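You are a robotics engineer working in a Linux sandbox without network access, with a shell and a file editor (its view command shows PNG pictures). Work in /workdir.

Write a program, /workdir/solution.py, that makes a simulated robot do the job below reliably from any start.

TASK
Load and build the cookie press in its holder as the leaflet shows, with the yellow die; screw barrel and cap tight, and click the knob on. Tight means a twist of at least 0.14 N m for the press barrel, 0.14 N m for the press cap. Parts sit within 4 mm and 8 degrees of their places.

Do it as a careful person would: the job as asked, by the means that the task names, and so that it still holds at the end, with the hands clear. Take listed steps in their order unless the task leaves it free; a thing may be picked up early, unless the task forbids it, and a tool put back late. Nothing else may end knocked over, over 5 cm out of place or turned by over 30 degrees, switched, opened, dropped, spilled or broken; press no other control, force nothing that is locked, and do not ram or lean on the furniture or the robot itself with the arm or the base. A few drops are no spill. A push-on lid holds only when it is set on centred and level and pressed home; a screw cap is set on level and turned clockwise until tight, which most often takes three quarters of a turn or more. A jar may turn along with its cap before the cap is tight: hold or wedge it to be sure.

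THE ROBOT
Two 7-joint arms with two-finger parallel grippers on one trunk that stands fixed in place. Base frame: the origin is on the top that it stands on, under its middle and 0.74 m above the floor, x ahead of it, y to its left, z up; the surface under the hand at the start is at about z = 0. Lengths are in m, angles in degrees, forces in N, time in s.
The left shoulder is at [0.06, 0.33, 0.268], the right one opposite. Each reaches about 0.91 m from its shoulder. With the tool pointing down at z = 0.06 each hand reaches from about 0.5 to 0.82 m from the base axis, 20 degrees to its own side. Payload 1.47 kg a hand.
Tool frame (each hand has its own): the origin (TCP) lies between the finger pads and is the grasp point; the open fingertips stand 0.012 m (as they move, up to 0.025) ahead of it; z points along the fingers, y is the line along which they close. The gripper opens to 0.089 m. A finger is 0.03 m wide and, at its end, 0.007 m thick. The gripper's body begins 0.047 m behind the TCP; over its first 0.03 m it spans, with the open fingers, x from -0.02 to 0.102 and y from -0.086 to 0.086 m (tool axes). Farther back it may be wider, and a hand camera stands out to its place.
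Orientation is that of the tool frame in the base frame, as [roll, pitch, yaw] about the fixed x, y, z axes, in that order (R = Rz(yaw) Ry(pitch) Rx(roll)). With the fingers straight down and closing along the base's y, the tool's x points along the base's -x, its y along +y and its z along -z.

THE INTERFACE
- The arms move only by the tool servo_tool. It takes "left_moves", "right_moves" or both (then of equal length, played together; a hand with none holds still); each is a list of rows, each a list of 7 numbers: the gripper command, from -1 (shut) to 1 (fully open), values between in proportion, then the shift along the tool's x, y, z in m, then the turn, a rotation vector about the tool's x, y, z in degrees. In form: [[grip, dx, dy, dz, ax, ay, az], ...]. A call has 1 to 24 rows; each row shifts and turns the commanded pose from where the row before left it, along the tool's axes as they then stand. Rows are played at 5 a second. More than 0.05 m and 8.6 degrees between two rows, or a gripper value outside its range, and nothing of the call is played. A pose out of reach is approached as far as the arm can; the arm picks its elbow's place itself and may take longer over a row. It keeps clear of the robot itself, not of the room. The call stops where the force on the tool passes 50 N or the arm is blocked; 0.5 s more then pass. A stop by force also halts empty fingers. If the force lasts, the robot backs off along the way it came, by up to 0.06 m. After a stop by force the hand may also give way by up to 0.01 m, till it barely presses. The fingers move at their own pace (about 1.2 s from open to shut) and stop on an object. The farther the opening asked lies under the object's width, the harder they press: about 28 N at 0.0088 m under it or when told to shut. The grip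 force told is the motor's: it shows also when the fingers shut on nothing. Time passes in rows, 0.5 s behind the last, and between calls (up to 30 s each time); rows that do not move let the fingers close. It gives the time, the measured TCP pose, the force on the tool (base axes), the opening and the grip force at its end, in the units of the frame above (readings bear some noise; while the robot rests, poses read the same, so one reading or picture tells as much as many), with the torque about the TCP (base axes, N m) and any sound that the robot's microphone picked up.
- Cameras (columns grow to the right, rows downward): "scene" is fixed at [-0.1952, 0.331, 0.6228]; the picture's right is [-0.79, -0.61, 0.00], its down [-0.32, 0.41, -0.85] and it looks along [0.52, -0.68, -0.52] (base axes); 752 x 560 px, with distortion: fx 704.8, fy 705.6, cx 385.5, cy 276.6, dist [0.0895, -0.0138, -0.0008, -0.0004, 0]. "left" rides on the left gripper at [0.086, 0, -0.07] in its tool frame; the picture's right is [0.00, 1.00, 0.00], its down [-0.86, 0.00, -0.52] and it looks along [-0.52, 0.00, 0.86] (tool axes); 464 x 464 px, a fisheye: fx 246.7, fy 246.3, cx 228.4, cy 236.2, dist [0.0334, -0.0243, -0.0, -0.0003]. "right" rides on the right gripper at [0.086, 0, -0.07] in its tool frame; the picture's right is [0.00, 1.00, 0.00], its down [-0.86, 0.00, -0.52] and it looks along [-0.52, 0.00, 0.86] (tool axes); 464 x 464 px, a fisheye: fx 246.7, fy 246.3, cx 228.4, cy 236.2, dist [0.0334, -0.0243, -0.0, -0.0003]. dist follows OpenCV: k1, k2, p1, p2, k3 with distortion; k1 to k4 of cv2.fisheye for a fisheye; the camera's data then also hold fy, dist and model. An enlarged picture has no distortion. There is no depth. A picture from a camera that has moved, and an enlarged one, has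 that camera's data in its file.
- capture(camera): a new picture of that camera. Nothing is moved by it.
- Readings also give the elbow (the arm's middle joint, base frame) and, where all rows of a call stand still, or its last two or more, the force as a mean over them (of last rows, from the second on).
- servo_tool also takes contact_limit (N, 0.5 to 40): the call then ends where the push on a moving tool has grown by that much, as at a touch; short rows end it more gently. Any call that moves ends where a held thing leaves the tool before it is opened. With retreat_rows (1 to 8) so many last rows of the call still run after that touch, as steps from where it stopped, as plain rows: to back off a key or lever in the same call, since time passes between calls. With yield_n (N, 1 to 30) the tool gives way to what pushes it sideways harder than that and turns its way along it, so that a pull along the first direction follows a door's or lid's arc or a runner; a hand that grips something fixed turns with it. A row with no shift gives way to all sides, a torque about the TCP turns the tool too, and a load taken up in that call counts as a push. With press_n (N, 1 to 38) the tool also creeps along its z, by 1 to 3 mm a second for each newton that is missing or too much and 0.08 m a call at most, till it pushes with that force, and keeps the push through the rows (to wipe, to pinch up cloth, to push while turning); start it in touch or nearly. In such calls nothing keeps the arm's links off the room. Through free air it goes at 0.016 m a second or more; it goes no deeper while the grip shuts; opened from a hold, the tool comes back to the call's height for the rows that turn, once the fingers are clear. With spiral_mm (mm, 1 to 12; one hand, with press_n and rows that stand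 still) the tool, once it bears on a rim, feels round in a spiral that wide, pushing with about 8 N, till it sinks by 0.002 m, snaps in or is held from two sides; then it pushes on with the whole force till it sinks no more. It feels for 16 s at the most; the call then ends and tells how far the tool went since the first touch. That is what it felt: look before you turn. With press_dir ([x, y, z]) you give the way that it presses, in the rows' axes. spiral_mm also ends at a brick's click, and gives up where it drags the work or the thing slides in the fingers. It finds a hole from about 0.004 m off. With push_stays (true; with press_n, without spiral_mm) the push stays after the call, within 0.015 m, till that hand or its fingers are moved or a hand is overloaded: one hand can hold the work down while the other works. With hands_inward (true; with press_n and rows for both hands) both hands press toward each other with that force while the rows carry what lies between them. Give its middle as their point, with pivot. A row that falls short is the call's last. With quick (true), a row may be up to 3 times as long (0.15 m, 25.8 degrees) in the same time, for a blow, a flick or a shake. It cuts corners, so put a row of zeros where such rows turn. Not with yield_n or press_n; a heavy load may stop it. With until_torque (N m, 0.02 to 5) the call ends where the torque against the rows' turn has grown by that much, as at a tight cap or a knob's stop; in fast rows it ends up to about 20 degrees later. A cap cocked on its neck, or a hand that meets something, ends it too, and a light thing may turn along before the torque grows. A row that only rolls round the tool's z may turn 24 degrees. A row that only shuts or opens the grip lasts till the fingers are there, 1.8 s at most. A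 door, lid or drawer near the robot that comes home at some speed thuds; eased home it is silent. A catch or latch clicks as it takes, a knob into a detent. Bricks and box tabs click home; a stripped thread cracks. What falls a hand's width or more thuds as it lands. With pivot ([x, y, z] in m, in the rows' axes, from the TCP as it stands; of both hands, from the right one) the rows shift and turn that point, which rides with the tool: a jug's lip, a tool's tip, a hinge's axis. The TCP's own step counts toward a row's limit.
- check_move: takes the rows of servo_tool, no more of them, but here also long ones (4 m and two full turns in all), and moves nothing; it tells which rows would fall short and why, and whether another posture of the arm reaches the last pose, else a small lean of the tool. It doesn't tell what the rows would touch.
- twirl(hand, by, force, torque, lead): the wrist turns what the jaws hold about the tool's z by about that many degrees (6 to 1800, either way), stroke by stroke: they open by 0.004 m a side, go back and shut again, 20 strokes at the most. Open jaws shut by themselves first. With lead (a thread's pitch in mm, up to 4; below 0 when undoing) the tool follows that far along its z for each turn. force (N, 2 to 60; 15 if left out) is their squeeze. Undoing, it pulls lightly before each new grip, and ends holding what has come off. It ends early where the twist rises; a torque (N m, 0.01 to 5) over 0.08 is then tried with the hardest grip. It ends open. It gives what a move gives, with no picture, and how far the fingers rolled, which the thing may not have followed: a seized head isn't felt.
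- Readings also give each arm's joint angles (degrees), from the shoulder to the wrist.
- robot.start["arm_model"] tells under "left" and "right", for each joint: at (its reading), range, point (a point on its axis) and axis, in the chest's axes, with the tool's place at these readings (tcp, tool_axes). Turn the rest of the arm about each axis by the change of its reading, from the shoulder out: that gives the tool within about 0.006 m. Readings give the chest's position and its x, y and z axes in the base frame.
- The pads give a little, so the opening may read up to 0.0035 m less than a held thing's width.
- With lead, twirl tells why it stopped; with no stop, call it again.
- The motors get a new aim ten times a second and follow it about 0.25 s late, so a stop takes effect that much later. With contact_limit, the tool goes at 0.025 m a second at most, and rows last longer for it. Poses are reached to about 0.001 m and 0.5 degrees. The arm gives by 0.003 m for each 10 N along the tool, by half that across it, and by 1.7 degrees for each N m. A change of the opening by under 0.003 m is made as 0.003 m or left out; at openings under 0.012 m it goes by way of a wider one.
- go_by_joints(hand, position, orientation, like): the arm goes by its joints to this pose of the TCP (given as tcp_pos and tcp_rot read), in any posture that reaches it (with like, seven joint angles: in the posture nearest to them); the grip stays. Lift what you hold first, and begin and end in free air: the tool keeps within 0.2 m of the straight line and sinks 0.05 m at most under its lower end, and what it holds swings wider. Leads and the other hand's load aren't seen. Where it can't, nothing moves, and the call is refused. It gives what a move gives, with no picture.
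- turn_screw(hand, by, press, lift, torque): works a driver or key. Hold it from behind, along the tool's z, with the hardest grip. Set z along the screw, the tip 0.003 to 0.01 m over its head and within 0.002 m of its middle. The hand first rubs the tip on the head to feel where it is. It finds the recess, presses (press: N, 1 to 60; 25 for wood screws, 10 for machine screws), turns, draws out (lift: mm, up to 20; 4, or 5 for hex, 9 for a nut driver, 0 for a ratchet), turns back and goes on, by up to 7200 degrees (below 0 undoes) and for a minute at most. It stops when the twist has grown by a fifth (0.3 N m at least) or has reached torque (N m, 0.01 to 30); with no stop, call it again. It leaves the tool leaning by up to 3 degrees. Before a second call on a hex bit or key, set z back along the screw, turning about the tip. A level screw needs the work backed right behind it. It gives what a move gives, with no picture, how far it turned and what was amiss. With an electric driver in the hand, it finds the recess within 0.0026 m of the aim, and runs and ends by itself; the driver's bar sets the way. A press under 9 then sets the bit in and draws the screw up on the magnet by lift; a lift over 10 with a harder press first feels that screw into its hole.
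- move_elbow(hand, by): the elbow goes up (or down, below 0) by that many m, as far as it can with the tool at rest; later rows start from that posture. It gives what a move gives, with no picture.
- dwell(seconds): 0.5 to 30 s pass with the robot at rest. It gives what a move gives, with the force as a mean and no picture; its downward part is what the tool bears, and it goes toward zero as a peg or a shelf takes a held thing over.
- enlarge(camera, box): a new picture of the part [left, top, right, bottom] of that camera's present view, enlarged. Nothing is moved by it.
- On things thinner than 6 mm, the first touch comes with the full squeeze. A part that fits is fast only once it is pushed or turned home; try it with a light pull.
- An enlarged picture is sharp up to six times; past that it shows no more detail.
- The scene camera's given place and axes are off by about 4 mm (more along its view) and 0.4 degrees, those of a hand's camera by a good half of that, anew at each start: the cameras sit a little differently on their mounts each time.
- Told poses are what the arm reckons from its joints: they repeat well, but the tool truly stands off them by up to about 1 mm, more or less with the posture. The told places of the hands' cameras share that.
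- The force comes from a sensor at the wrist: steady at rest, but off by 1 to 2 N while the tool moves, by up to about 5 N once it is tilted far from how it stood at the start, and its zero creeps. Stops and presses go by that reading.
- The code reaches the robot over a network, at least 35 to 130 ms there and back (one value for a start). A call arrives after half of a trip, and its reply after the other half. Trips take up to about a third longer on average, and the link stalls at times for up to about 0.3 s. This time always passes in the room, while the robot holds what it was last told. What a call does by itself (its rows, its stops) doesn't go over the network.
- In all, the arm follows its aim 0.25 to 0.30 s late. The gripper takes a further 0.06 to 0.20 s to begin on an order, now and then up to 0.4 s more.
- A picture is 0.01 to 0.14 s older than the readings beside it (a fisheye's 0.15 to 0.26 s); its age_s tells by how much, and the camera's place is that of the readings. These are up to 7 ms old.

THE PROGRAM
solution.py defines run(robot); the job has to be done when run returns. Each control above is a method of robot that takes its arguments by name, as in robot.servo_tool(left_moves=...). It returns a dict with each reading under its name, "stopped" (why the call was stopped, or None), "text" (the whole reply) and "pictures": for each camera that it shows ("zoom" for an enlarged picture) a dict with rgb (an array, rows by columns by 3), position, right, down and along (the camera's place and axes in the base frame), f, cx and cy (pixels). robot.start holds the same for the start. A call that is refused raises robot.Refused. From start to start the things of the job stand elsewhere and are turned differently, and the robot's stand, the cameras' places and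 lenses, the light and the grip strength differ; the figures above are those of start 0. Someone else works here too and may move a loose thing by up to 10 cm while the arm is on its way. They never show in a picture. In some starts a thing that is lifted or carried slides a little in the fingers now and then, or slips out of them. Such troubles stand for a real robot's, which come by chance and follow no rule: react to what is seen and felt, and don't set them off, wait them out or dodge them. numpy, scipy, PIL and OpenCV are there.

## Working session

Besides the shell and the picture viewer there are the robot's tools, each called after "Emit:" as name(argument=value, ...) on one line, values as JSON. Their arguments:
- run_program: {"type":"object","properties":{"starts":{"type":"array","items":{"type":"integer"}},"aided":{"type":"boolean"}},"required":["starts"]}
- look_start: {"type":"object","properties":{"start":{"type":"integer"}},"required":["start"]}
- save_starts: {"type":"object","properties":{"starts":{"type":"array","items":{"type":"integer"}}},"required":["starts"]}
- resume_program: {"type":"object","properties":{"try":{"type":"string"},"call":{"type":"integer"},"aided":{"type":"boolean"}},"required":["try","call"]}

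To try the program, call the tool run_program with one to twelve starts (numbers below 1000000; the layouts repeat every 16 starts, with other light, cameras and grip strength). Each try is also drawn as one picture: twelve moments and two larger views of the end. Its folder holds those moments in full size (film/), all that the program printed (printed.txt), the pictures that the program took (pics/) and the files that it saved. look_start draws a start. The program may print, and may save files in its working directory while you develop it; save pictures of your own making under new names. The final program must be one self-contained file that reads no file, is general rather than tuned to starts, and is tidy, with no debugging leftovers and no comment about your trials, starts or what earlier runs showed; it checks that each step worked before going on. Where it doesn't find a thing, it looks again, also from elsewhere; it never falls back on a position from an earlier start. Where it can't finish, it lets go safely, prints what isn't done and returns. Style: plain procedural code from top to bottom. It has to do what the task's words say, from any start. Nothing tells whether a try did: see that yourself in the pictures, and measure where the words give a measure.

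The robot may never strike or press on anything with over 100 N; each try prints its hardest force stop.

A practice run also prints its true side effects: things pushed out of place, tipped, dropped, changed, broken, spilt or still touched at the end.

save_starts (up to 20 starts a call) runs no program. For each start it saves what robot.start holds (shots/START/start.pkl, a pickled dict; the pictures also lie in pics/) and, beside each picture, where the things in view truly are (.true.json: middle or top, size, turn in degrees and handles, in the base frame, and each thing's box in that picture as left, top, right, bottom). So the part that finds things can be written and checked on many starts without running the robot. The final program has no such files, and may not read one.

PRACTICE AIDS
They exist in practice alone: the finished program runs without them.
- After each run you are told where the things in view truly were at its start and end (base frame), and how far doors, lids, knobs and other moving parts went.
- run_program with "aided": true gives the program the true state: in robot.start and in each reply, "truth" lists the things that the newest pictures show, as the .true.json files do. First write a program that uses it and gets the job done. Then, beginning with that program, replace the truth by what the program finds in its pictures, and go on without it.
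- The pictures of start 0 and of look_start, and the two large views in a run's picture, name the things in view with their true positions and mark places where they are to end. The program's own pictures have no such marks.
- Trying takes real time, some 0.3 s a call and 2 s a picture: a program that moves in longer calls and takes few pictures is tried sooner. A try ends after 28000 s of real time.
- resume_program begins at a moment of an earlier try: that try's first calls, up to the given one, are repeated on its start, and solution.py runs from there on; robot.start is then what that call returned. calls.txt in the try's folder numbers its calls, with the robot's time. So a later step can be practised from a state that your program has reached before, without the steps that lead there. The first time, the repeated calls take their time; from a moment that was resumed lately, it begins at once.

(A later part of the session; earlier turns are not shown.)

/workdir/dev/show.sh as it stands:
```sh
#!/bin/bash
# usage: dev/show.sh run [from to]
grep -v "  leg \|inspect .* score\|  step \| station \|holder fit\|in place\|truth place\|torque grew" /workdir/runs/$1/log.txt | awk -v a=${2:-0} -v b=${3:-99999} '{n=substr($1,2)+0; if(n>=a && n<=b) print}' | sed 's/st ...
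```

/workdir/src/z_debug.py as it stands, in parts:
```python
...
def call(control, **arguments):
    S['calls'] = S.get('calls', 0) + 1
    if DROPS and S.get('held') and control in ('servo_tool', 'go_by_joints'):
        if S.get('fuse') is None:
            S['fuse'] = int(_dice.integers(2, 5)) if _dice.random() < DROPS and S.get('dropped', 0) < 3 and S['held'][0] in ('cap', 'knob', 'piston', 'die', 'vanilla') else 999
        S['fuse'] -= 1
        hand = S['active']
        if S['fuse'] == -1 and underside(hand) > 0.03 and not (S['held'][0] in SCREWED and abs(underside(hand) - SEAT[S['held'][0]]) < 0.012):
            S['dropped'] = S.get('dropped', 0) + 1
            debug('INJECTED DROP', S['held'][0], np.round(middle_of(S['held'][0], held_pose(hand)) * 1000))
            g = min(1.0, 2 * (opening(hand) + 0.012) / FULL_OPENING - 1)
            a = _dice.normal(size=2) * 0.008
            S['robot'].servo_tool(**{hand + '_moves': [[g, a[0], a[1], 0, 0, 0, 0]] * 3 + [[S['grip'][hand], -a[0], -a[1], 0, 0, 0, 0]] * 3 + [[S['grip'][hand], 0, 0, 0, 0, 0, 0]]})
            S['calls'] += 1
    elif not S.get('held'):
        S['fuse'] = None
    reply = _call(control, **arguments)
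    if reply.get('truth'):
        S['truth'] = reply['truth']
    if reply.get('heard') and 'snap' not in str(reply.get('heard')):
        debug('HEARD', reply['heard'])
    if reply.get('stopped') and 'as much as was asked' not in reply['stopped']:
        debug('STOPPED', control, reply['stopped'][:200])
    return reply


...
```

Emit:
run_program(starts=[320,321,322,323,324,325,326,328,330,332,334,335], aided=true)

```text
start 320: the program ran to its end; ended at 1021 s after 742 calls; force stops 0; side effects: pm cup round tipped; pm cup round was pushed out of place; picture: runs/048_start320/film.png
truly, at the start (base frame, m): press ring middle [0.185, -0.293, 0.011], turned -126.0 degrees; press die middle [0.368, -0.064, 0.004], turned 123.0 degrees; cocoa dough middle [0.19, -0.15, 0.014], turned -85.0 degrees; vanilla dough middle [0.412, -0.24, 0.014], turned -43.0 degrees; press piston middle [0.399, -0.316, 0.035], turned -55.0 degrees; press barrel middle [0.457, 0.0, 0.022], turned 82.0 degrees; press cap middle [0.436, -0.16, 0.008], turned 4.0 degrees; press knob middle [0.142, -0.44, 0.012], turned -118.0 degrees; press die middle [0.343, 0.01, 0.004], turned -90.0 degrees; leaflet middle [0.625, -0.188, 0.133], turned -90.0 degrees; round mould cup middle [0.408, 0.145, 0.015], turned -90.0 degrees; hexagon mould cup middle [0.328, 0.145, 0.015], turned -106.0 degrees; press die middle [0.258, 0.01, 0.004], turned -90.0 degrees; mould button middle [0.438, 0.23, 0.008], turned -90.0 degrees; square mould cup middle [0.248, 0.153, 0.015], turned -98.0 degrees; mould button middle [0.243, 0.212, 0.008], turned -90.0 degrees
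truly, at the end (base frame, m): press ring middle [0.328, -0.191, 0.023], turned -90.0 degrees; press die middle [0.332, -0.191, 0.024], turned 14.0 degrees; cocoa dough middle [0.19, -0.15, 0.014], turned -85.0 degrees; vanilla dough middle [0.412, -0.24, 0.014], turned -43.0 degrees; press piston middle [0.399, -0.316, 0.035], turned -55.0 degrees; press barrel middle [0.457, 0.0, 0.022], turned 82.0 degrees; press cap middle [0.436, -0.16, 0.008], turned 4.0 degrees; press knob middle [0.142, -0.44, 0.012], turned -118.0 degrees; leaflet middle [0.622, 0.34, 0.133], turned -90.0 degrees; mould button middle [0.438, 0.23, 0.008], turned -90.0 degrees; mould spring middle [0.243, 0.33, 0.01], turned -90.0 degrees; mould button middle [0.243, 0.27, 0.008], turned -90.0 degrees; hexagon mould cup middle [0.328, 0.145, 0.015], turned -106.0 degrees; mould button middle [0.243, 0.212, 0.008], turned -90.0 degrees; square stamp middle [0.408, 0.527, 0.032], turned -81.0 degrees; round stamp middle [0.328, 0.535, 0.032], turned -90.0 degrees
Missed the ring
Looking for the ring
The die has slipped out
Looking for the die
Looking for the die
Looking for the die
Looking for the die
Looking for the die
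Looking for the die
Looking for the die
Looking for the die
Looking for the die
Looking for the die
Looking for the die
Looking for the die
The die has slipped out
Looking for the die
Looking for the die
Looking for the die
Looking for the die
Not fitted: die, barrel, cocoa, vanilla, piston, cap, knob

start 321: the program ran to its end; ended at 910 s after 627 calls; force stops 0; side effects: none; picture: runs/048_start321/film.png
truly, at the start (base frame, m): press ring middle [0.216, -0.12, 0.011], turned -14.0 degrees; press die middle [0.305, -0.337, 0.004], turned -10.0 degrees; cocoa dough middle [0.418, -0.476, 0.014], turned 169.0 degrees; vanilla dough middle [0.229, -0.229, 0.014], turned 7.0 degrees; press piston middle [0.298, -0.492, 0.035], turned -47.0 degrees; press barrel middle [0.464, -0.187, 0.022], turned -6.0 degrees; press cap middle [0.386, -0.36, 0.008], turned 16.0 degrees; press knob middle [0.392, -0.094, 0.012], turned -23.0 degrees; press die middle [0.343, 0.01, 0.004], turned -90.0 degrees; leaflet middle [0.622, -0.19, 0.133], turned -90.0 degrees; round mould cup middle [0.408, 0.145, 0.015], turned -90.0 degrees; press die middle [0.258, 0.01, 0.004], turned -90.0 degrees; hexagon mould cup middle [0.328, 0.145, 0.015], turned -106.0 degrees; mould button middle [0.438, 0.23, 0.008], turned -90.0 degrees; square mould cup middle [0.248, 0.153, 0.015], turned -98.0 degrees; mould button middle [0.243, 0.212, 0.008], turned -90.0 degrees
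truly, at the end (base frame, m): press ring middle [0.329, -0.19, 0.023], turned -30.0 degrees; press die middle [0.33, -0.193, 0.024], turned 19.0 degrees; cocoa dough middle [0.418, -0.476, 0.014], turned 169.0 degrees; vanilla dough middle [0.229, -0.229, 0.014], turned 7.0 degrees; press piston middle [0.298, -0.492, 0.035], turned -47.0 degrees; press barrel middle [0.464, -0.187, 0.022], turned -6.0 degrees; press cap middle [0.386, -0.36, 0.008], turned 16.0 degrees; press knob middle [0.392, -0.094, 0.012], turned -23.0 degrees; leaflet middle [0.622, 0.34, 0.133], turned -90.0 degrees; mould button middle [0.438, 0.23, 0.008], turned -90.0 degrees; mould spring middle [0.243, 0.33, 0.01], turned -90.0 degrees; mould button middle [0.243, 0.27, 0.008], turned -90.0 degrees; round mould cup middle [0.408, 0.145, 0.015], turned -90.0 degrees; hexagon mould cup middle [0.328, 0.145, 0.015], turned -106.0 degrees; mould button middle [0.243, 0.212, 0.008], turned -90.0 degrees; square stamp middle [0.408, 0.527, 0.032], turned -81.0 degrees
The die has slipped out
Looking for the die
The die has slipped out
Looking for the die
Looking for the die
Looking for the die
Looking for the die
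Looking for the die
Looking for the die
Looking for the die
Looking for the die
Looking for the die
Looking for the die
Looking for the die
Looking for the die
Looking for the die
Looking for the die
Looking for the die
Not fitted: die, barrel, cocoa, vanilla, piston, cap, knob

start 322: the program ran to its end; ended at 1487 s after 1018 calls; force stops 0; side effects: none; picture: runs/048_start322/film.png
truly, at the start (base frame, m): press ring middle [0.16, -0.442, 0.011], turned -18.0 degrees; press die middle [0.283, -0.394, 0.004], turned 157.0 degrees; cocoa dough middle [0.43, -0.28, 0.014], turned -14.0 degrees; vanilla dough middle [0.359, -0.458, 0.014], turned 14.0 degrees; press piston middle [0.142, -0.259, 0.035], turned 35.0 degrees; press barrel middle [0.417, -0.182, 0.022], turned 83.0 degrees; press cap middle [0.389, -0.56, 0.008], turned 155.0 degrees; press knob middle [0.419, -0.378, 0.012], turned 19.0 degrees; round mould cup middle [0.408, 0.045, 0.015], turned -90.0 degrees; hexagon mould cup middle [0.328, 0.045, 0.015], turned -106.0 degrees; press die middle [0.343, -0.09, 0.004], turned -90.0 degrees; mould button middle [0.438, 0.13, 0.008], turned -90.0 degrees; press die middle [0.258, -0.09, 0.004], turned -90.0 degrees; square mould cup middle [0.248, 0.053, 0.015], turned -98.0 degrees; leaflet middle [0.614, -0.295, 0.133], turned -90.0 degrees; leaflet middle [0.622, 0.24, 0.133], turned -90.0 degrees
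truly, at the end (base frame, m): press ring middle [0.328, -0.29, 0.023], turned 87.0 degrees; press die middle [0.329, -0.29, 0.02], turned 142.0 degrees; cocoa dough middle [0.329, -0.289, 0.038], turned -13.0 degrees; vanilla dough middle [0.327, -0.29, 0.066], turned 40.0 degrees; press piston middle [0.282, -0.264, 0.018], turned -52.0 degrees; press barrel middle [0.328, -0.29, 0.069], turned 106.0 degrees; press cap middle [0.389, -0.56, 0.008], turned 155.0 degrees; press knob middle [0.419, -0.378, 0.012], turned 19.0 degrees; square stamp middle [0.407, 0.424, 0.032], turned -80.0 degrees; round stamp middle [0.328, 0.435, 0.032], turned -90.0 degrees; leaflet middle [0.622, 0.24, 0.133], turned -90.0 degrees; hexagon stamp middle [0.248, 0.435, 0.032], turned -72.0 degrees; mould spring middle [0.243, 0.23, 0.01], turned -90.0 degrees; mould button middle [0.438, 0.13, 0.008], turned -90.0 degrees; mould button middle [0.243, 0.17, 0.008], turned -90.0 degrees; mould button middle [0.243, 0.112, 0.008], turned -90.0 degrees
The ring has slipped out
Looking for the ring
The barrel's thread doesn't take; turning it end for end
The vanilla has slipped out
Looking for the vanilla
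Looking for the vanilla
Looking for the vanilla
The piston has slipped out
Looking for the piston
Looking for the piston
Looking for the piston
Looking for the piston
Looking for the piston
Looking for the piston
Looking for the piston
Looking for the piston
Looking for the piston
Drawing the piston into the open
Looking for the piston
Looking for the piston
Looking for the piston
Looking for the piston
Looking for the piston
Looking for the piston
Looking for the piston
Not fitted: piston, cap, knob

start 323: the program ran to its end; ended at 921 s after 634 calls; force stops 0; side effects: none; picture: runs/048_start323/film.png
truly, at the start (base frame, m): press ring middle [0.361, -0.457, 0.011], turned 60.0 degrees; press die middle [0.42, -0.227, 0.004], turned -25.0 degrees; cocoa dough middle [0.197, -0.366, 0.014], turned 43.0 degrees; vanilla dough middle [0.466, -0.484, 0.014], turned 154.0 degrees; press piston middle [0.274, -0.413, 0.035], turned 18.0 degrees; press barrel middle [0.44, -0.35, 0.022], turned -164.0 degrees; press cap middle [0.315, -0.176, 0.008], turned -60.0 degrees; press knob middle [0.134, -0.427, 0.012], turned -107.0 degrees; round mould cup middle [0.408, 0.045, 0.015], turned -90.0 degrees; press die middle [0.343, -0.09, 0.004], turned -90.0 degrees; hexagon mould cup middle [0.328, 0.045, 0.015], turned -106.0 degrees; mould button middle [0.438, 0.13, 0.008], turned -90.0 degrees; press die middle [0.258, -0.09, 0.004], turned -90.0 degrees; leaflet middle [0.622, -0.29, 0.133], turned -90.0 degrees; square mould cup middle [0.248, 0.053, 0.015], turned -98.0 degrees; mould button middle [0.243, 0.112, 0.008], turned -90.0 degrees
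truly, at the end (base frame, m): press ring middle [0.328, -0.29, 0.023], turned 88.0 degrees; press die middle [0.328, -0.29, 0.02], turned -42.0 degrees; cocoa dough middle [0.328, -0.288, 0.038], turned -18.0 degrees; vanilla dough middle [0.328, -0.288, 0.066], turned -145.0 degrees; press piston middle [0.328, -0.29, 0.115], turned 55.0 degrees; press barrel middle [0.328, -0.29, 0.069], turned 61.0 degrees; press cap middle [0.328, -0.29, 0.111], turned -79.0 degrees; press knob middle [0.328, -0.29, 0.152], turned -71.0 degrees; square stamp middle [0.408, 0.427, 0.032], turned -81.0 degrees; round stamp middle [0.328, 0.435, 0.032], turned -90.0 degrees; leaflet middle [0.622, 0.24, 0.133], turned -90.0 degrees; hexagon stamp middle [0.248, 0.435, 0.032], turned -72.0 degrees; mould spring middle [0.243, 0.23, 0.01], turned -90.0 degrees; mould button middle [0.438, 0.13, 0.008], turned -90.0 degrees; mould button middle [0.243, 0.17, 0.008], turned -90.0 degrees; mould button middle [0.243, 0.112, 0.008], turned -90.0 degrees
The barrel's thread doesn't take; turning it end for end
The barrel has slipped out
Looking for the barrel
The barrel's thread doesn't take; turning it end for end
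The knob has slipped out
The press is built.

start 324: the program ran to its end; ended at 909 s after 625 calls; force stops 0; side effects: none; picture: runs/048_start324/film.png
truly, at the start (base frame, m): press ring middle [0.206, -0.125, 0.011], turned -94.0 degrees; press die middle [0.295, -0.284, 0.004], turned 19.0 degrees; cocoa dough middle [0.419, -0.391, 0.014], turned 144.0 degrees; vanilla dough middle [0.316, -0.374, 0.014], turned -115.0 degrees; press piston middle [0.418, -0.159, 0.035], turned 175.0 degrees; press barrel middle [0.424, 0.078, 0.022], turned 172.0 degrees; press cap middle [0.09, -0.22, 0.008], turned 94.0 degrees; press knob middle [0.319, -0.066, 0.012], turned -6.0 degrees; leaflet middle [0.602, -0.214, 0.133], turned -86.0 degrees; press die middle [0.343, 0.01, 0.004], turned -90.0 degrees; round mould cup middle [0.408, 0.145, 0.015], turned -90.0 degrees; hexagon mould cup middle [0.328, 0.145, 0.015], turned -106.0 degrees; press die middle [0.258, 0.01, 0.004], turned -90.0 degrees; mould button middle [0.438, 0.23, 0.008], turned -90.0 degrees; square mould cup middle [0.248, 0.153, 0.015], turned -98.0 degrees; leaflet middle [0.622, 0.34, 0.133], turned -90.0 degrees
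truly, at the end (base frame, m): press ring middle [0.329, -0.19, 0.023], turned -90.0 degrees; press die middle [0.329, -0.193, 0.024], turned 61.0 degrees; cocoa dough middle [0.419, -0.391, 0.014], turned 144.0 degrees; vanilla dough middle [0.316, -0.374, 0.014], turned -115.0 degrees; press piston middle [0.418, -0.159, 0.035], turned 175.0 degrees; press barrel middle [0.424, 0.078, 0.022], turned 172.0 degrees; press cap middle [0.09, -0.22, 0.008], turned 94.0 degrees; press knob middle [0.319, -0.066, 0.012], turned -6.0 degrees; leaflet middle [0.622, 0.34, 0.133], turned -90.0 degrees; mould button middle [0.438, 0.23, 0.008], turned -90.0 degrees; mould button middle [0.243, 0.27, 0.008], turned -90.0 degrees; round mould cup middle [0.408, 0.145, 0.015], turned -90.0 degrees; hexagon mould cup middle [0.328, 0.145, 0.015], turned -106.0 degrees; mould button middle [0.243, 0.212, 0.008], turned -90.0 degrees; square stamp middle [0.408, 0.527, 0.032], turned -81.0 degrees; round stamp middle [0.328, 0.535, 0.032], turned -90.0 degrees
The die has slipped out
Looking for the die
Looking for the die
Looking for the die
Looking for the die
Looking for the die
Looking for the die
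Looking for the die
Looking for the die
Looking for the die
Looking for the die
Looking for the die
Looking for the die
Looking for the die
Looking for the die
Looking for the die
Looking for the die
Not fitted: die, barrel, cocoa, vanilla, piston, cap, knob

start 325: the program ran to its end; ended at 708 s after 499 calls; force stops 0; side effects: none; picture: runs/048_start325/film.png
truly, at the start (base frame, m): press ring middle [0.189, -0.07, 0.011], turned -123.0 degrees; press die middle [0.181, -0.31, 0.004], turned 64.0 degrees; cocoa dough middle [0.458, -0.259, 0.014], turned 133.0 degrees; vanilla dough middle [0.279, -0.399, 0.014], turned -164.0 degrees; press piston middle [0.452, -0.331, 0.035], turned -34.0 degrees; press barrel middle [0.301, -0.072, 0.022], turned 72.0 degrees; press cap middle [0.358, -0.43, 0.008], turned -169.0 degrees; press knob middle [0.441, -0.038, 0.012], turned -160.0 degrees; leaflet middle [0.603, -0.192, 0.133], turned -90.0 degrees; round mould cup middle [0.408, 0.145, 0.015], turned -90.0 degrees; press die middle [0.343, 0.01, 0.004], turned -90.0 degrees; hexagon mould cup middle [0.328, 0.145, 0.015], turned -106.0 degrees; mould button middle [0.438, 0.23, 0.008], turned -90.0 degrees; press die middle [0.258, 0.01, 0.004], turned -90.0 degrees; leaflet middle [0.622, 0.34, 0.133], turned -90.0 degrees; square mould cup middle [0.248, 0.153, 0.015], turned -98.0 degrees
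truly, at the end (base frame, m): press ring middle [0.328, -0.19, 0.023], turned -151.0 degrees; press die middle [0.328, -0.19, 0.02], turned 33.0 degrees; cocoa dough middle [0.328, -0.189, 0.038], turned 124.0 degrees; vanilla dough middle [0.329, -0.19, 0.066], turned -117.0 degrees; press piston middle [0.328, -0.189, 0.115], turned -20.0 degrees; press barrel middle [0.328, -0.19, 0.069], turned 74.0 degrees; press cap middle [0.328, -0.19, 0.111], turned -123.0 degrees; press knob middle [0.328, -0.189, 0.152], turned 158.0 degrees; leaflet middle [0.622, 0.34, 0.133], turned -90.0 degrees; mould button middle [0.438, 0.23, 0.008], turned -90.0 degrees; mould spring middle [0.243, 0.33, 0.01], turned -90.0 degrees; mould button middle [0.243, 0.27, 0.008], turned -90.0 degrees; round mould cup middle [0.408, 0.145, 0.015], turned -90.0 degrees; hexagon mould cup middle [0.328, 0.145, 0.015], turned -106.0 degrees; mould button middle [0.243, 0.212, 0.008], turned -90.0 degrees; square stamp middle [0.408, 0.527, 0.032], turned -81.0 degrees
The press is built.

start 326: the program ran to its end; ended at 1738 s after 1155 calls; force stops 0; side effects: cp knob on the floor; picture: runs/048_start326/film.png
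truly, at the start (base frame, m): press ring middle [0.376, 0.081, 0.011], turned -56.0 degrees; press die middle [0.246, -0.017, 0.004], turned 32.0 degrees; cocoa dough middle [0.141, -0.128, 0.014], turned 84.0 degrees; vanilla dough middle [0.275, -0.44, 0.014], turned -123.0 degrees; press piston middle [0.357, -0.309, 0.035], turned 135.0 degrees; press barrel middle [0.393, -0.225, 0.022], turned -149.0 degrees; press cap middle [0.405, -0.127, 0.008], turned 128.0 degrees; press knob middle [0.337, 0.0, 0.012], turned 51.0 degrees; leaflet middle [0.572, -0.14, 0.133], turned -90.0 degrees; round mould cup middle [0.358, 0.195, 0.015], turned -90.0 degrees; press die middle [0.293, 0.06, 0.004], turned -90.0 degrees; hexagon mould cup middle [0.278, 0.195, 0.015], turned -106.0 degrees; mould button middle [0.388, 0.28, 0.008], turned -90.0 degrees; press die middle [0.208, 0.06, 0.004], turned -90.0 degrees; leaflet middle [0.572, 0.39, 0.133], turned -90.0 degrees; square mould cup middle [0.198, 0.203, 0.015], turned -98.0 degrees
truly, at the end (base frame, m): press ring middle [0.278, -0.14, 0.023], turned -93.0 degrees; press die middle [0.278, -0.14, 0.02], turned -14.0 degrees; cocoa dough middle [0.279, -0.139, 0.038], turned 145.0 degrees; vanilla dough middle [0.278, -0.14, 0.066], turned -138.0 degrees; press piston middle [0.278, -0.14, 0.115], turned 22.0 degrees; press barrel middle [0.278, -0.14, 0.069], turned 11.0 degrees; press cap middle [0.278, -0.14, 0.111], turned 142.0 degrees; press knob middle [-0.513, 0.756, -0.725], turned 112.0 degrees; leaflet middle [0.572, 0.39, 0.133], turned -90.0 degrees; mould button middle [0.388, 0.28, 0.008], turned -90.0 degrees; round mould cup middle [0.358, 0.195, 0.015], turned -90.0 degrees; hexagon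 mould cup middle [0.278, 0.195, 0.015], turned -106.0 degrees; mould button middle [0.193, 0.32, 0.008], turned -90.0 degrees; mould button middle [0.193, 0.262, 0.008], turned -90.0 degrees; square mould cup middle [0.198, 0.203, 0.015], turned -98.0 degrees; square stamp middle [0.358, 0.577, 0.032], turned -81.0 degrees
The barrel's thread doesn't take; turning it end for end
The vanilla has slipped out
Looking for the vanilla
The piston has slipped out
Looking for the piston
The knob has slipped out
Looking for the knob
Looking for the knob
Looking for the knob
Looking for the knob
Looking for the knob
Looking for the knob
Looking for the knob
Looking for the knob
Looking for the knob
Looking for the knob
Looking for the knob
Looking for the knob
Looking for the knob
Looking for the knob
Looking for the knob
Looking for the knob
Not fitted: knob

start 328: the program ran to its end; ended at 989 s after 657 calls; force stops 0; side effects: none; picture: runs/048_start328/film.png
truly, at the start (base frame, m): press ring middle [0.135, -0.089, 0.011], turned 139.0 degrees; press die middle [0.331, -0.189, 0.004], turned -52.0 degrees; cocoa dough middle [0.366, -0.119, 0.014], turned 126.0 degrees; vanilla dough middle [0.247, -0.048, 0.014], turned 165.0 degrees; press piston middle [0.212, -0.297, 0.035], turned -79.0 degrees; press barrel middle [0.34, 0.064, 0.022], turned 100.0 degrees; press cap middle [0.029, -0.125, 0.008], turned 84.0 degrees; press knob middle [0.285, -0.489, 0.012], turned 4.0 degrees; leaflet middle [0.524, -0.185, 0.133], turned -90.0 degrees; press die middle [0.243, 0.01, 0.004], turned -90.0 degrees; round mould cup middle [0.308, 0.145, 0.015], turned -90.0 degrees; hexagon mould cup middle [0.228, 0.145, 0.015], turned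 -106.0 degrees; mould button middle [0.338, 0.23, 0.008], turned -90.0 degrees; press die middle [0.158, 0.01, 0.004], turned -90.0 degrees; leaflet middle [0.522, 0.34, 0.133], turned -90.0 degrees; square mould cup middle [0.148, 0.153, 0.015], turned -98.0 degrees
truly, at the end (base frame, m): press ring middle [0.228, -0.19, 0.023], turned 148.0 degrees; press die middle [0.228, -0.19, 0.02], turned 1.0 degrees; cocoa dough middle [0.229, -0.191, 0.038], turned 114.0 degrees; vanilla dough middle [0.229, -0.191, 0.066], turned 44.0 degrees; press piston middle [0.229, -0.19, 0.115], turned -50.0 degrees; press barrel middle [0.228, -0.19, 0.069], turned -49.0 degrees; press cap middle [0.228, -0.19, 0.111], turned -37.0 degrees; press knob middle [0.229, -0.19, 0.152], turned 33.0 degrees; leaflet middle [0.522, 0.34, 0.133], turned -90.0 degrees; mould button middle [0.338, 0.23, 0.008], turned -90.0 degrees; round mould cup middle [0.308, 0.145, 0.015], turned -90.0 degrees; square stamp middle [0.308, 0.527, 0.032], turned -81.0 degrees; hexagon mould cup middle [0.228, 0.145, 0.015], turned -106.0 degrees; mould spring middle [0.143, 0.33, 0.01], turned -90.0 degrees; mould button middle [0.143, 0.27, 0.008], turned -90.0 degrees; round stamp middle [0.228, 0.535, 0.032], turned -90.0 degrees
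The barrel doesn't seat; taking it out again
The press is built.

start 330: the program ran to its end; ended at 834 s after 596 calls; force stops 0; side effects: none; picture: runs/048_start330/film.png
truly, at the start (base frame, m): press ring middle [0.145, -0.05, 0.011], turned -62.0 degrees; press die middle [0.063, -0.176, 0.004], turned -164.0 degrees; cocoa dough middle [0.081, 0.084, 0.014], turned 72.0 degrees; vanilla dough middle [0.367, -0.186, 0.014], turned -169.0 degrees; press piston middle [0.358, -0.273, 0.035], turned -68.0 degrees; press barrel middle [0.341, 0.042, 0.022], turned -24.0 degrees; press cap middle [0.31, -0.413, 0.008], turned -80.0 degrees; press knob middle [0.265, -0.231, 0.012], turned 99.0 degrees; leaflet middle [0.525, -0.162, 0.133], turned -90.0 degrees; press die middle [0.243, 0.06, 0.004], turned -90.0 degrees; round mould cup middle [0.308, 0.195, 0.015], turned -90.0 degrees
truly, at the end (base frame, m): press ring middle [0.228, -0.14, 0.023], turned -92.0 degrees; press die middle [0.228, -0.14, 0.02], turned -13.0 degrees; cocoa dough middle [0.23, -0.141, 0.038], turned 122.0 degrees; vanilla dough middle [0.228, -0.138, 0.066], turned 178.0 degrees; press piston middle [0.228, -0.139, 0.115], turned 22.0 degrees; press barrel middle [0.228, -0.14, 0.069], turned 0.0 degrees; press cap middle [0.228, -0.14, 0.111], turned -109.0 degrees; press knob middle [0.228, -0.139, 0.152], turned 150.0 degrees; leaflet middle [0.522, 0.39, 0.133], turned -90.0 degrees; mould button middle [0.338, 0.28, 0.008], turned -90.0 degrees; round mould cup middle [0.308, 0.195, 0.015], turned -90.0 degrees; hexagon mould cup middle [0.228, 0.195, 0.015], turned -106.0 degrees; mould button middle [0.143, 0.32, 0.008], turned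 -90.0 degrees; mould button middle [0.143, 0.262, 0.008], turned -90.0 degrees; square stamp middle [0.308, 0.577, 0.032], turned -81.0 degrees; square mould cup middle [0.148, 0.203, 0.015], turned -98.0 degrees
The piston has slipped out
Looking for the piston
The piston has slipped out
Looking for the piston
The press is built.

start 332: the program ran to its end; ended at 1123 s after 764 calls; force stops 0; side effects: none; picture: runs/048_start332/film.png
truly, at the start (base frame, m): press ring middle [0.187, -0.106, 0.011], turned 106.0 degrees; press die middle [0.228, -0.207, 0.004], turned 31.0 degrees; cocoa dough middle [0.261, -0.121, 0.014], turned 48.0 degrees; vanilla dough middle [0.35, -0.334, 0.014], turned 153.0 degrees; press piston middle [0.19, -0.297, 0.035], turned -140.0 degrees; press barrel middle [0.424, -0.29, 0.022], turned -109.0 degrees; press cap middle [0.457, -0.15, 0.008], turned 162.0 degrees; press knob middle [0.32, -0.468, 0.012], turned 90.0 degrees; press die middle [0.343, 0.01, 0.004], turned -90.0 degrees; press die middle [0.258, 0.01, 0.004], turned -90.0 degrees; leaflet middle [0.622, -0.19, 0.133], turned -90.0 degrees; round mould cup middle [0.408, 0.145, 0.015], turned -90.0 degrees; hexagon mould cup middle [0.328, 0.145, 0.015], turned -106.0 degrees; square mould cup middle [0.248, 0.153, 0.015], turned -98.0 degrees; mould button middle [0.438, 0.23, 0.008], turned -90.0 degrees; mould button middle [0.243, 0.212, 0.008], turned -90.0 degrees
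truly, at the end (base frame, m): press ring middle [0.328, -0.19, 0.023], turned 148.0 degrees; press die middle [0.328, -0.19, 0.02], turned -148.0 degrees; cocoa dough middle [0.329, -0.19, 0.038], turned 77.0 degrees; vanilla dough middle [0.328, -0.189, 0.066], turned -154.0 degrees; press piston middle [0.328, -0.189, 0.115], turned 176.0 degrees; press barrel middle [0.328, -0.19, 0.069], turned 3.0 degrees; press cap middle [0.328, -0.19, 0.111], turned 161.0 degrees; press knob middle [0.328, -0.189, 0.152], turned -45.0 degrees; leaflet middle [0.622, 0.34, 0.133], turned -90.0 degrees; mould button middle [0.438, 0.23, 0.008], turned -90.0 degrees; mould button middle [0.243, 0.27, 0.008], turned -90.0 degrees; round mould cup middle [0.408, 0.145, 0.015], turned -90.0 degrees; hexagon mould cup middle [0.328, 0.145, 0.015], turned -106.0 degrees; mould button middle [0.243, 0.212, 0.008], turned -90.0 degrees; square stamp middle [0.408, 0.527, 0.032], turned -81.0 degrees; round stamp middle [0.328, 0.535, 0.032], turned -90.0 degrees
The die has slipped out
Looking for the die
The barrel has slipped out
Looking for the barrel
The barrel's thread doesn't take; turning it end for end
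The vanilla has slipped out
Looking for the vanilla
The piston has slipped out
Looking for the piston
The press is built.

start 334: the program ran to its end; ended at 1837 s after 1225 calls; force stops 0; side effects: none; picture: runs/048_start334/film.png
truly, at the start (base frame, m): press ring middle [0.19, -0.165, 0.011], turned 70.0 degrees; press die middle [0.365, -0.217, 0.004], turned -175.0 degrees; cocoa dough middle [0.395, -0.296, 0.014], turned -109.0 degrees; vanilla dough middle [0.209, -0.412, 0.014], turned -9.0 degrees; press piston middle [0.368, -0.004, 0.035], turned -54.0 degrees; press barrel middle [0.342, -0.09, 0.022], turned 93.0 degrees; press cap middle [0.326, -0.378, 0.008], turned -27.0 degrees; press knob middle [0.161, -0.083, 0.012], turned -115.0 degrees; leaflet middle [0.572, -0.14, 0.133], turned -90.0 degrees; press die middle [0.293, 0.06, 0.004], turned -90.0 degrees; round mould cup middle [0.358, 0.195, 0.015], turned -90.0 degrees; press die middle [0.208, 0.06, 0.004], turned -90.0 degrees; hexagon mould cup middle [0.278, 0.195, 0.015], turned -106.0 degrees
truly, at the end (base frame, m): press ring middle [0.278, -0.14, 0.023], turned 87.0 degrees; press die middle [0.279, -0.14, 0.02], turned -174.0 degrees; cocoa dough middle [0.276, -0.14, 0.038], turned -95.0 degrees; vanilla dough middle [0.279, -0.141, 0.066], turned 39.0 degrees; press piston middle [0.277, -0.14, 0.115], turned -84.0 degrees; press barrel middle [0.278, -0.14, 0.068], turned 102.0 degrees; press cap middle [0.278, -0.14, 0.11], turned 16.0 degrees; press knob middle [0.078, -0.408, 0.012], turned 69.0 degrees; leaflet middle [0.572, 0.39, 0.133], turned -90.0 degrees; mould button middle [0.388, 0.28, 0.008], turned -90.0 degrees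; round mould cup middle [0.358, 0.195, 0.015], turned -90.0 degrees; hexagon mould cup middle [0.278, 0.195, 0.015], turned -106.0 degrees; mould button middle [0.193, 0.32, 0.008], turned -90.0 degrees; mould button middle [0.193, 0.262, 0.008], turned -90.0 degrees; square mould cup middle [0.198, 0.203, 0.015], turned -98.0 degrees; square stamp middle [0.358, 0.577, 0.032], turned -81.0 degrees
The barrel's thread doesn't take; turning it end for end
The barrel has slipped out
Looking for the barrel
The barrel's thread doesn't take; turning it end for end
The cocoa has slipped out
Looking for the cocoa
The cap has slipped out
Looking for the cap
The knob has slipped out
Looking for the knob
The knob has slipped out
Looking for the knob
Looking for the knob
Looking for the knob
Looking for the knob
Looking for the knob
Looking for the knob
Looking for the knob
Looking for the knob
Looking for the knob
Looking for the knob
Looking for the knob
Looking for the knob
Looking for the knob
Looking for the knob
Looking for the knob
Not fitted: knob

start 335: the program ran to its end; ended at 1472 s after 969 calls; force stops 0; side effects: none; picture: runs/048_start335/film.png
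truly, at the start (base frame, m): press ring middle [0.182, -0.285, 0.011], turned 58.0 degrees; press die middle [0.389, -0.085, 0.004], turned -33.0 degrees; cocoa dough middle [0.288, -0.298, 0.014], turned -39.0 degrees; vanilla dough middle [0.215, -0.364, 0.014], turned -155.0 degrees; press piston middle [0.298, -0.409, 0.035], turned -51.0 degrees; press barrel middle [0.471, 0.009, 0.022], turned 93.0 degrees; press cap middle [0.195, -0.079, 0.008], turned -157.0 degrees; press knob middle [0.118, -0.424, 0.012], turned 62.0 degrees; press die middle [0.343, 0.01, 0.004], turned -90.0 degrees; press die middle [0.258, 0.01, 0.004], turned -90.0 degrees; round mould cup middle [0.408, 0.145, 0.015], turned -90.0 degrees; hexagon mould cup middle [0.328, 0.145, 0.015], turned -106.0 degrees; leaflet middle [0.583, -0.268, 0.133], turned -92.0 degrees; square mould cup middle [0.248, 0.153, 0.015], turned -98.0 degrees; mould button middle [0.438, 0.23, 0.008], turned -90.0 degrees; mould button middle [0.243, 0.212, 0.008], turned -90.0 degrees
truly, at the end (base frame, m): press ring middle [0.328, -0.19, 0.023], turned 28.0 degrees; press die middle [0.329, -0.19, 0.02], turned -33.0 degrees; cocoa dough middle [0.329, -0.191, 0.038], turned -26.0 degrees; vanilla dough middle [0.328, -0.191, 0.066], turned 135.0 degrees; press piston middle [0.329, -0.19, 0.115], turned 166.0 degrees; press barrel middle [0.328, -0.19, 0.068], turned 50.0 degrees; press cap middle [0.328, -0.19, 0.11], turned -127.0 degrees; press knob middle [0.329, -0.19, 0.152], turned -96.0 degrees; leaflet middle [0.622, 0.34, 0.133], turned -90.0 degrees; mould button middle [0.438, 0.23, 0.008], turned -90.0 degrees; mould button middle [0.243, 0.27, 0.008], turned -90.0 degrees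; round mould cup middle [0.408, 0.145, 0.015], turned -90.0 degrees; hexagon mould cup middle [0.328, 0.145, 0.015], turned -106.0 degrees; mould button middle [0.243, 0.212, 0.008], turned -90.0 degrees; square stamp middle [0.408, 0.527, 0.032], turned -81.0 degrees; round stamp middle [0.328, 0.535, 0.032], turned -90.0 degrees
The barrel's thread doesn't take; turning it end for end
The piston has slipped out
Looking for the piston
Looking for the piston
Looking for the piston
Drawing the piston into the open
Looking for the piston
The piston has slipped out
Looking for the piston
Looking for the piston
Looking for the piston
The knob has slipped out
Looking for the knob
The press is built.
```

```bash
cd /workdir; for s in 320 321 322 323 324 326 328 330 332 334 335; do echo "$s: $(grep -E 'INJECTED|slipped|seat' runs/048_start$s/log.txt | sed 's/PRINT The //; s/ has slipped out//; s/INJECTED DROP/INJ/' | tr '\n' ' ' | tr -s ' ')"; done; for s in 320 321 324; do echo == $s;  W=160 dev/show.sh 048_start$s | uniq -f1 | grep -v "Looking\|things" | sed -n '/==== die/,$p' | head -24; done
```

```text
320: [147] INJ die [ 328. -190. 63.] [152] die [574] INJ die [ 327. -190. 109.] [575] die 
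321: [92] INJ die [ 320. -293. 111.] [94] die [140] INJ die [ 327. -190. 109.] [141] die 
322: [95] ring [353] INJ vanilla [ 327. -290. 177.] [362] vanilla [464] INJ piston [ 248. -289. 157.] [466] piston 
323: [168] barrel [620] INJ knob [ 327. -291. 173.] [621] knob 
324: [103] INJ die [ 328. -190. 109.] [104] die 
326: [331] vanilla [450] INJ piston [ 315. -194. 189.] [451] piston [714] INJ knob [ 304. -235. 170.] [716] knob 
328: [260] barrel doesn't seat; taking it out again 
330: [305] INJ piston [ 314. -242. 171.] [307] piston [351] INJ piston [314. -73. 134.] [352] piston 
332: [107] INJ die [ 221. -243. 141.] [109] die [191] barrel [405] INJ vanilla [ 344. -237. 157.] [414] vanilla [541] piston 
334: [208] barrel [384] cocoa [546] cap [667] INJ knob [ 240. -186. 132.] [669] knob [820] INJ knob [ 300. -195. 214.] [821] knob 
335: [355] INJ piston [ 322. -362. 155.] [358] piston [504] INJ piston [ 363. -335. 120.] [505] piston [781] INJ knob [ 171. -428. 127.] [784] knob 
== 320
[126] ==== die 181.9
[126] pick die left lean -0 [ 52.  12.   0. 119.  -0.  49. 127.]
[130]    truth inspect die error [-0.5  0.4  0. ] tilt 0 yaw 123.0 
[141] gripped l [0.3674, -0.0629, 0.0275] yaw 75.1 F [0.4, -0.2, 0.8] Tz 0.0 w 0.0405 27.0  
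[145]    truth hold die error [0.3 0.9 0.2] tilt 0 yaw 138.0 true slide [-0.9 -0.3  0.2]
[147] INJECTED DROP die [ 328. -190.   63.]
[152] lowered die to 50.2 l [0.3283, -0.1896, 0.077] yaw 90.1 F [0.3, -0.1, 1.2] Tz 0.0 w 0.0 15.3 STOP7  
[152] PRINT The die has slipped out
[152] ==== die 212.2
[236] felt die 25.4 r [0.3284, -0.1891, 0.0737] yaw -74.9 F [0.3, -0.3, -0.6] Tz 0.0 w 0.0 22.5 STOP2 
[237] ==== die 334.5
[318] felt die 4.9 l [0.3279, -0.1895, 0.0532] yaw 75.0 F [-0.2, 0.2, 1.6] Tz 0.01 w 0.0 21.4 STOP16 
[319] ==== die 455.2
[400] felt die 8.1 r [0.3277, -0.1887, 0.0564] yaw -75.3 F [-0.2, -0.5, 0.0] Tz -0.01 w 0.0 19.3 STOP14 
[401] ==== die 574.9
[478] pick die left lean -0 [ 27.  -6.   0. 141.  -0.  45. 147.]
[481]    truth inspect die error [ 70.1 125.7   0. ] tilt 0 yaw -90.0 
[481] ==== die 687.0
[481] pick die left lean -0 [ 29.  -5.   0. 139.  -0.  45. 149.]
[484]    truth inspect die error [ 69.7 127.5   0. ] tilt 0 yaw -90.0 
[495] gripped l [0.4129, 0.1385, 0.0276] yaw 119.9 F [-0.5, -0.6, 0.8] Tz 0.01 w 0.0372 27.8  
[503]    truth hold die error [-3.6  1.8 83.8] tilt 155 yaw 10.0 true slide [-1.6  3.4 83.8]
[509] lowered die to 35.1 l [0.3286, -0.1899, 0.0619] yaw 90.2 F [-0.8, -0.4, 1.0] Tz 0.01 w 0.0372 27.9 STOP16 
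[513] lowered die to 34.7 l [0.3277, -0.1903, 0.0615] yaw 90.2 F [-0.9, 0.0, 1.0] Tz 0.02 w 0.0372 27.7 STOP4  
== 321
[78] ==== die 117.9
[78] pick die right lean -0 [ -2. -40.  -0. 168.  -0.  53. 118.]
[82]    truth inspect die error [-0.1 -1.1  0. ] tilt 0 yaw -10.0 
[89] gripped r [0.3049, -0.3382, 0.0263] yaw -119.9 F [0.1, 0.2, -0.8] Tz -0.02 w 0.0403 27.9  
[92] INJECTED DROP die [ 320. -293.  111.]
[94] PRINT The die has slipped out
[94] ==== die 139.6
[119] pick die left lean -0 [ 53.  50.  27.  63. -22.  71. 153.]
[123]    truth inspect die error [-0.3 -0.4  0. ] tilt 0 yaw 6.0 
[134] gripped l [0.3107, -0.2945, 0.0264] yaw 75.0 F [-0.4, -0.1, 0.1] Tz -0.01 w 0.0403 27.5  
[139]    truth hold die error [-0.7 -0.  -0.4] tilt 0 yaw 22.0 true slide [ 0.   0.7 -0.4]
[140] INJECTED DROP die [ 327. -190.  109.]
[141] PRINT The die has slipped out
[141] ==== die 204.9
[227] felt die 8.1 r [0.3276, -0.1909, 0.0564] yaw -60.2 F [-0.1, -0.4, -0.5] Tz -0.01 w 0.0 20.4 STOP15 
[228] ==== die 331.4
[310] felt die 8.8 l [0.3283, -0.1912, 0.0571] yaw 90.1 F [-1.2, 0.2, 0.6] Tz 0.0 w 0.0 22.6 STOP14 
[311] ==== die 448.2
[391] felt die 7.9 r [0.3276, -0.1908, 0.0562] yaw -75.0 F [-0.5, -0.1, -0.1] Tz -0.01 w 0.0 22.8 STOP13 
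[392] ==== die 566.0
[476] felt die 8.8 l [0.328, -0.1914, 0.0571] yaw 90.1 F [-1.2, 0.2, 0.7] Tz 0.0 w 0.0 20.1 STOP13 
[477] ==== die 690.1
[559] felt die 8.3 r [0.3278, -0.1911, 0.0566] yaw -75.3 F [-0.2, 0.2, -0.5] Tz -0.01 w 0.0 22.6 STOP13 
[560] ==== die 809.6
== 324
[84] ==== die 123.3
[84] pick die right lean -0 [ 11. -42.   0. 169.   0.  54. 116.]
[87]    truth inspect die error [-0.7 -0.9  0. ] tilt 0 yaw 19.0 
[98] gripped r [0.2943, -0.2851, 0.0274] yaw -105.0 F [0.0, -0.1, 0.1] Tz 0.0 w 0.0408 27.8  
[102]    truth hold die error [-0.1 -0.4  0.6] tilt 1 yaw 34.0 true slide [-0.4 -0.1  0.6]
[103] INJECTED DROP die [ 328. -190.  109.]
[104] PRINT The die has slipped out
[104] ==== die 147.3
[187] felt die 9.3 l [0.3279, -0.1899, 0.0576] yaw 105.0 F [-0.2, 0.7, 0.9] Tz -0.01 w 0.0 23.4 STOP14 
[188] ==== die 266.3
[271] felt die 9.3 r [0.3281, -0.1912, 0.0576] yaw -75.4 F [0.2, -0.2, -0.3] Tz -0.03 w 0.0 21.8 STOP13 
[272] ==== die 389.4
[355] felt die 8.8 l [0.3279, -0.1903, 0.0571] yaw 59.7 F [0.1, 0.7, 1.1] Tz -0.02 w 0.0 22.6 STOP13 
[356] ==== die 510.2
[441] felt die 8.8 r [0.3281, -0.1902, 0.0571] yaw -60.2 F [-0.1, -0.2, 0.3] Tz -0.01 w 0.0 22.4 STOP13 
[442] ==== die 637.1
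[525] felt die 9.0 l [0.3285, -0.1901, 0.0573] yaw 90.1 F [-0.1, 0.7, 0.2] Tz -0.02 w 0.0 18.2 STOP15 
[526] ==== die 760.1
[557] felt die 9.0 r [0.3286, -0.1911, 0.0573] yaw -75.3 F [0.2, -0.3, 0.2] Tz -0.02 w 0.0 22.3 STOP13 
[558] ==== die 808.6
[564] felt die 8.9 r [0.3286, -0.1912, 0.0572] yaw -75.3 F [0.6, -0.3, 0.3] Tz -0.03 w 0.0 22.5 STOP14 
[565] ==== die 819.5
[571] felt die 8.9 r [0.3284, -0.191, 0.0572] yaw -75.3 F [0.2, -0.2, 0.6] Tz -0.04 w 0.0 23.0 STOP13 
[572] ==== die 829.9
```

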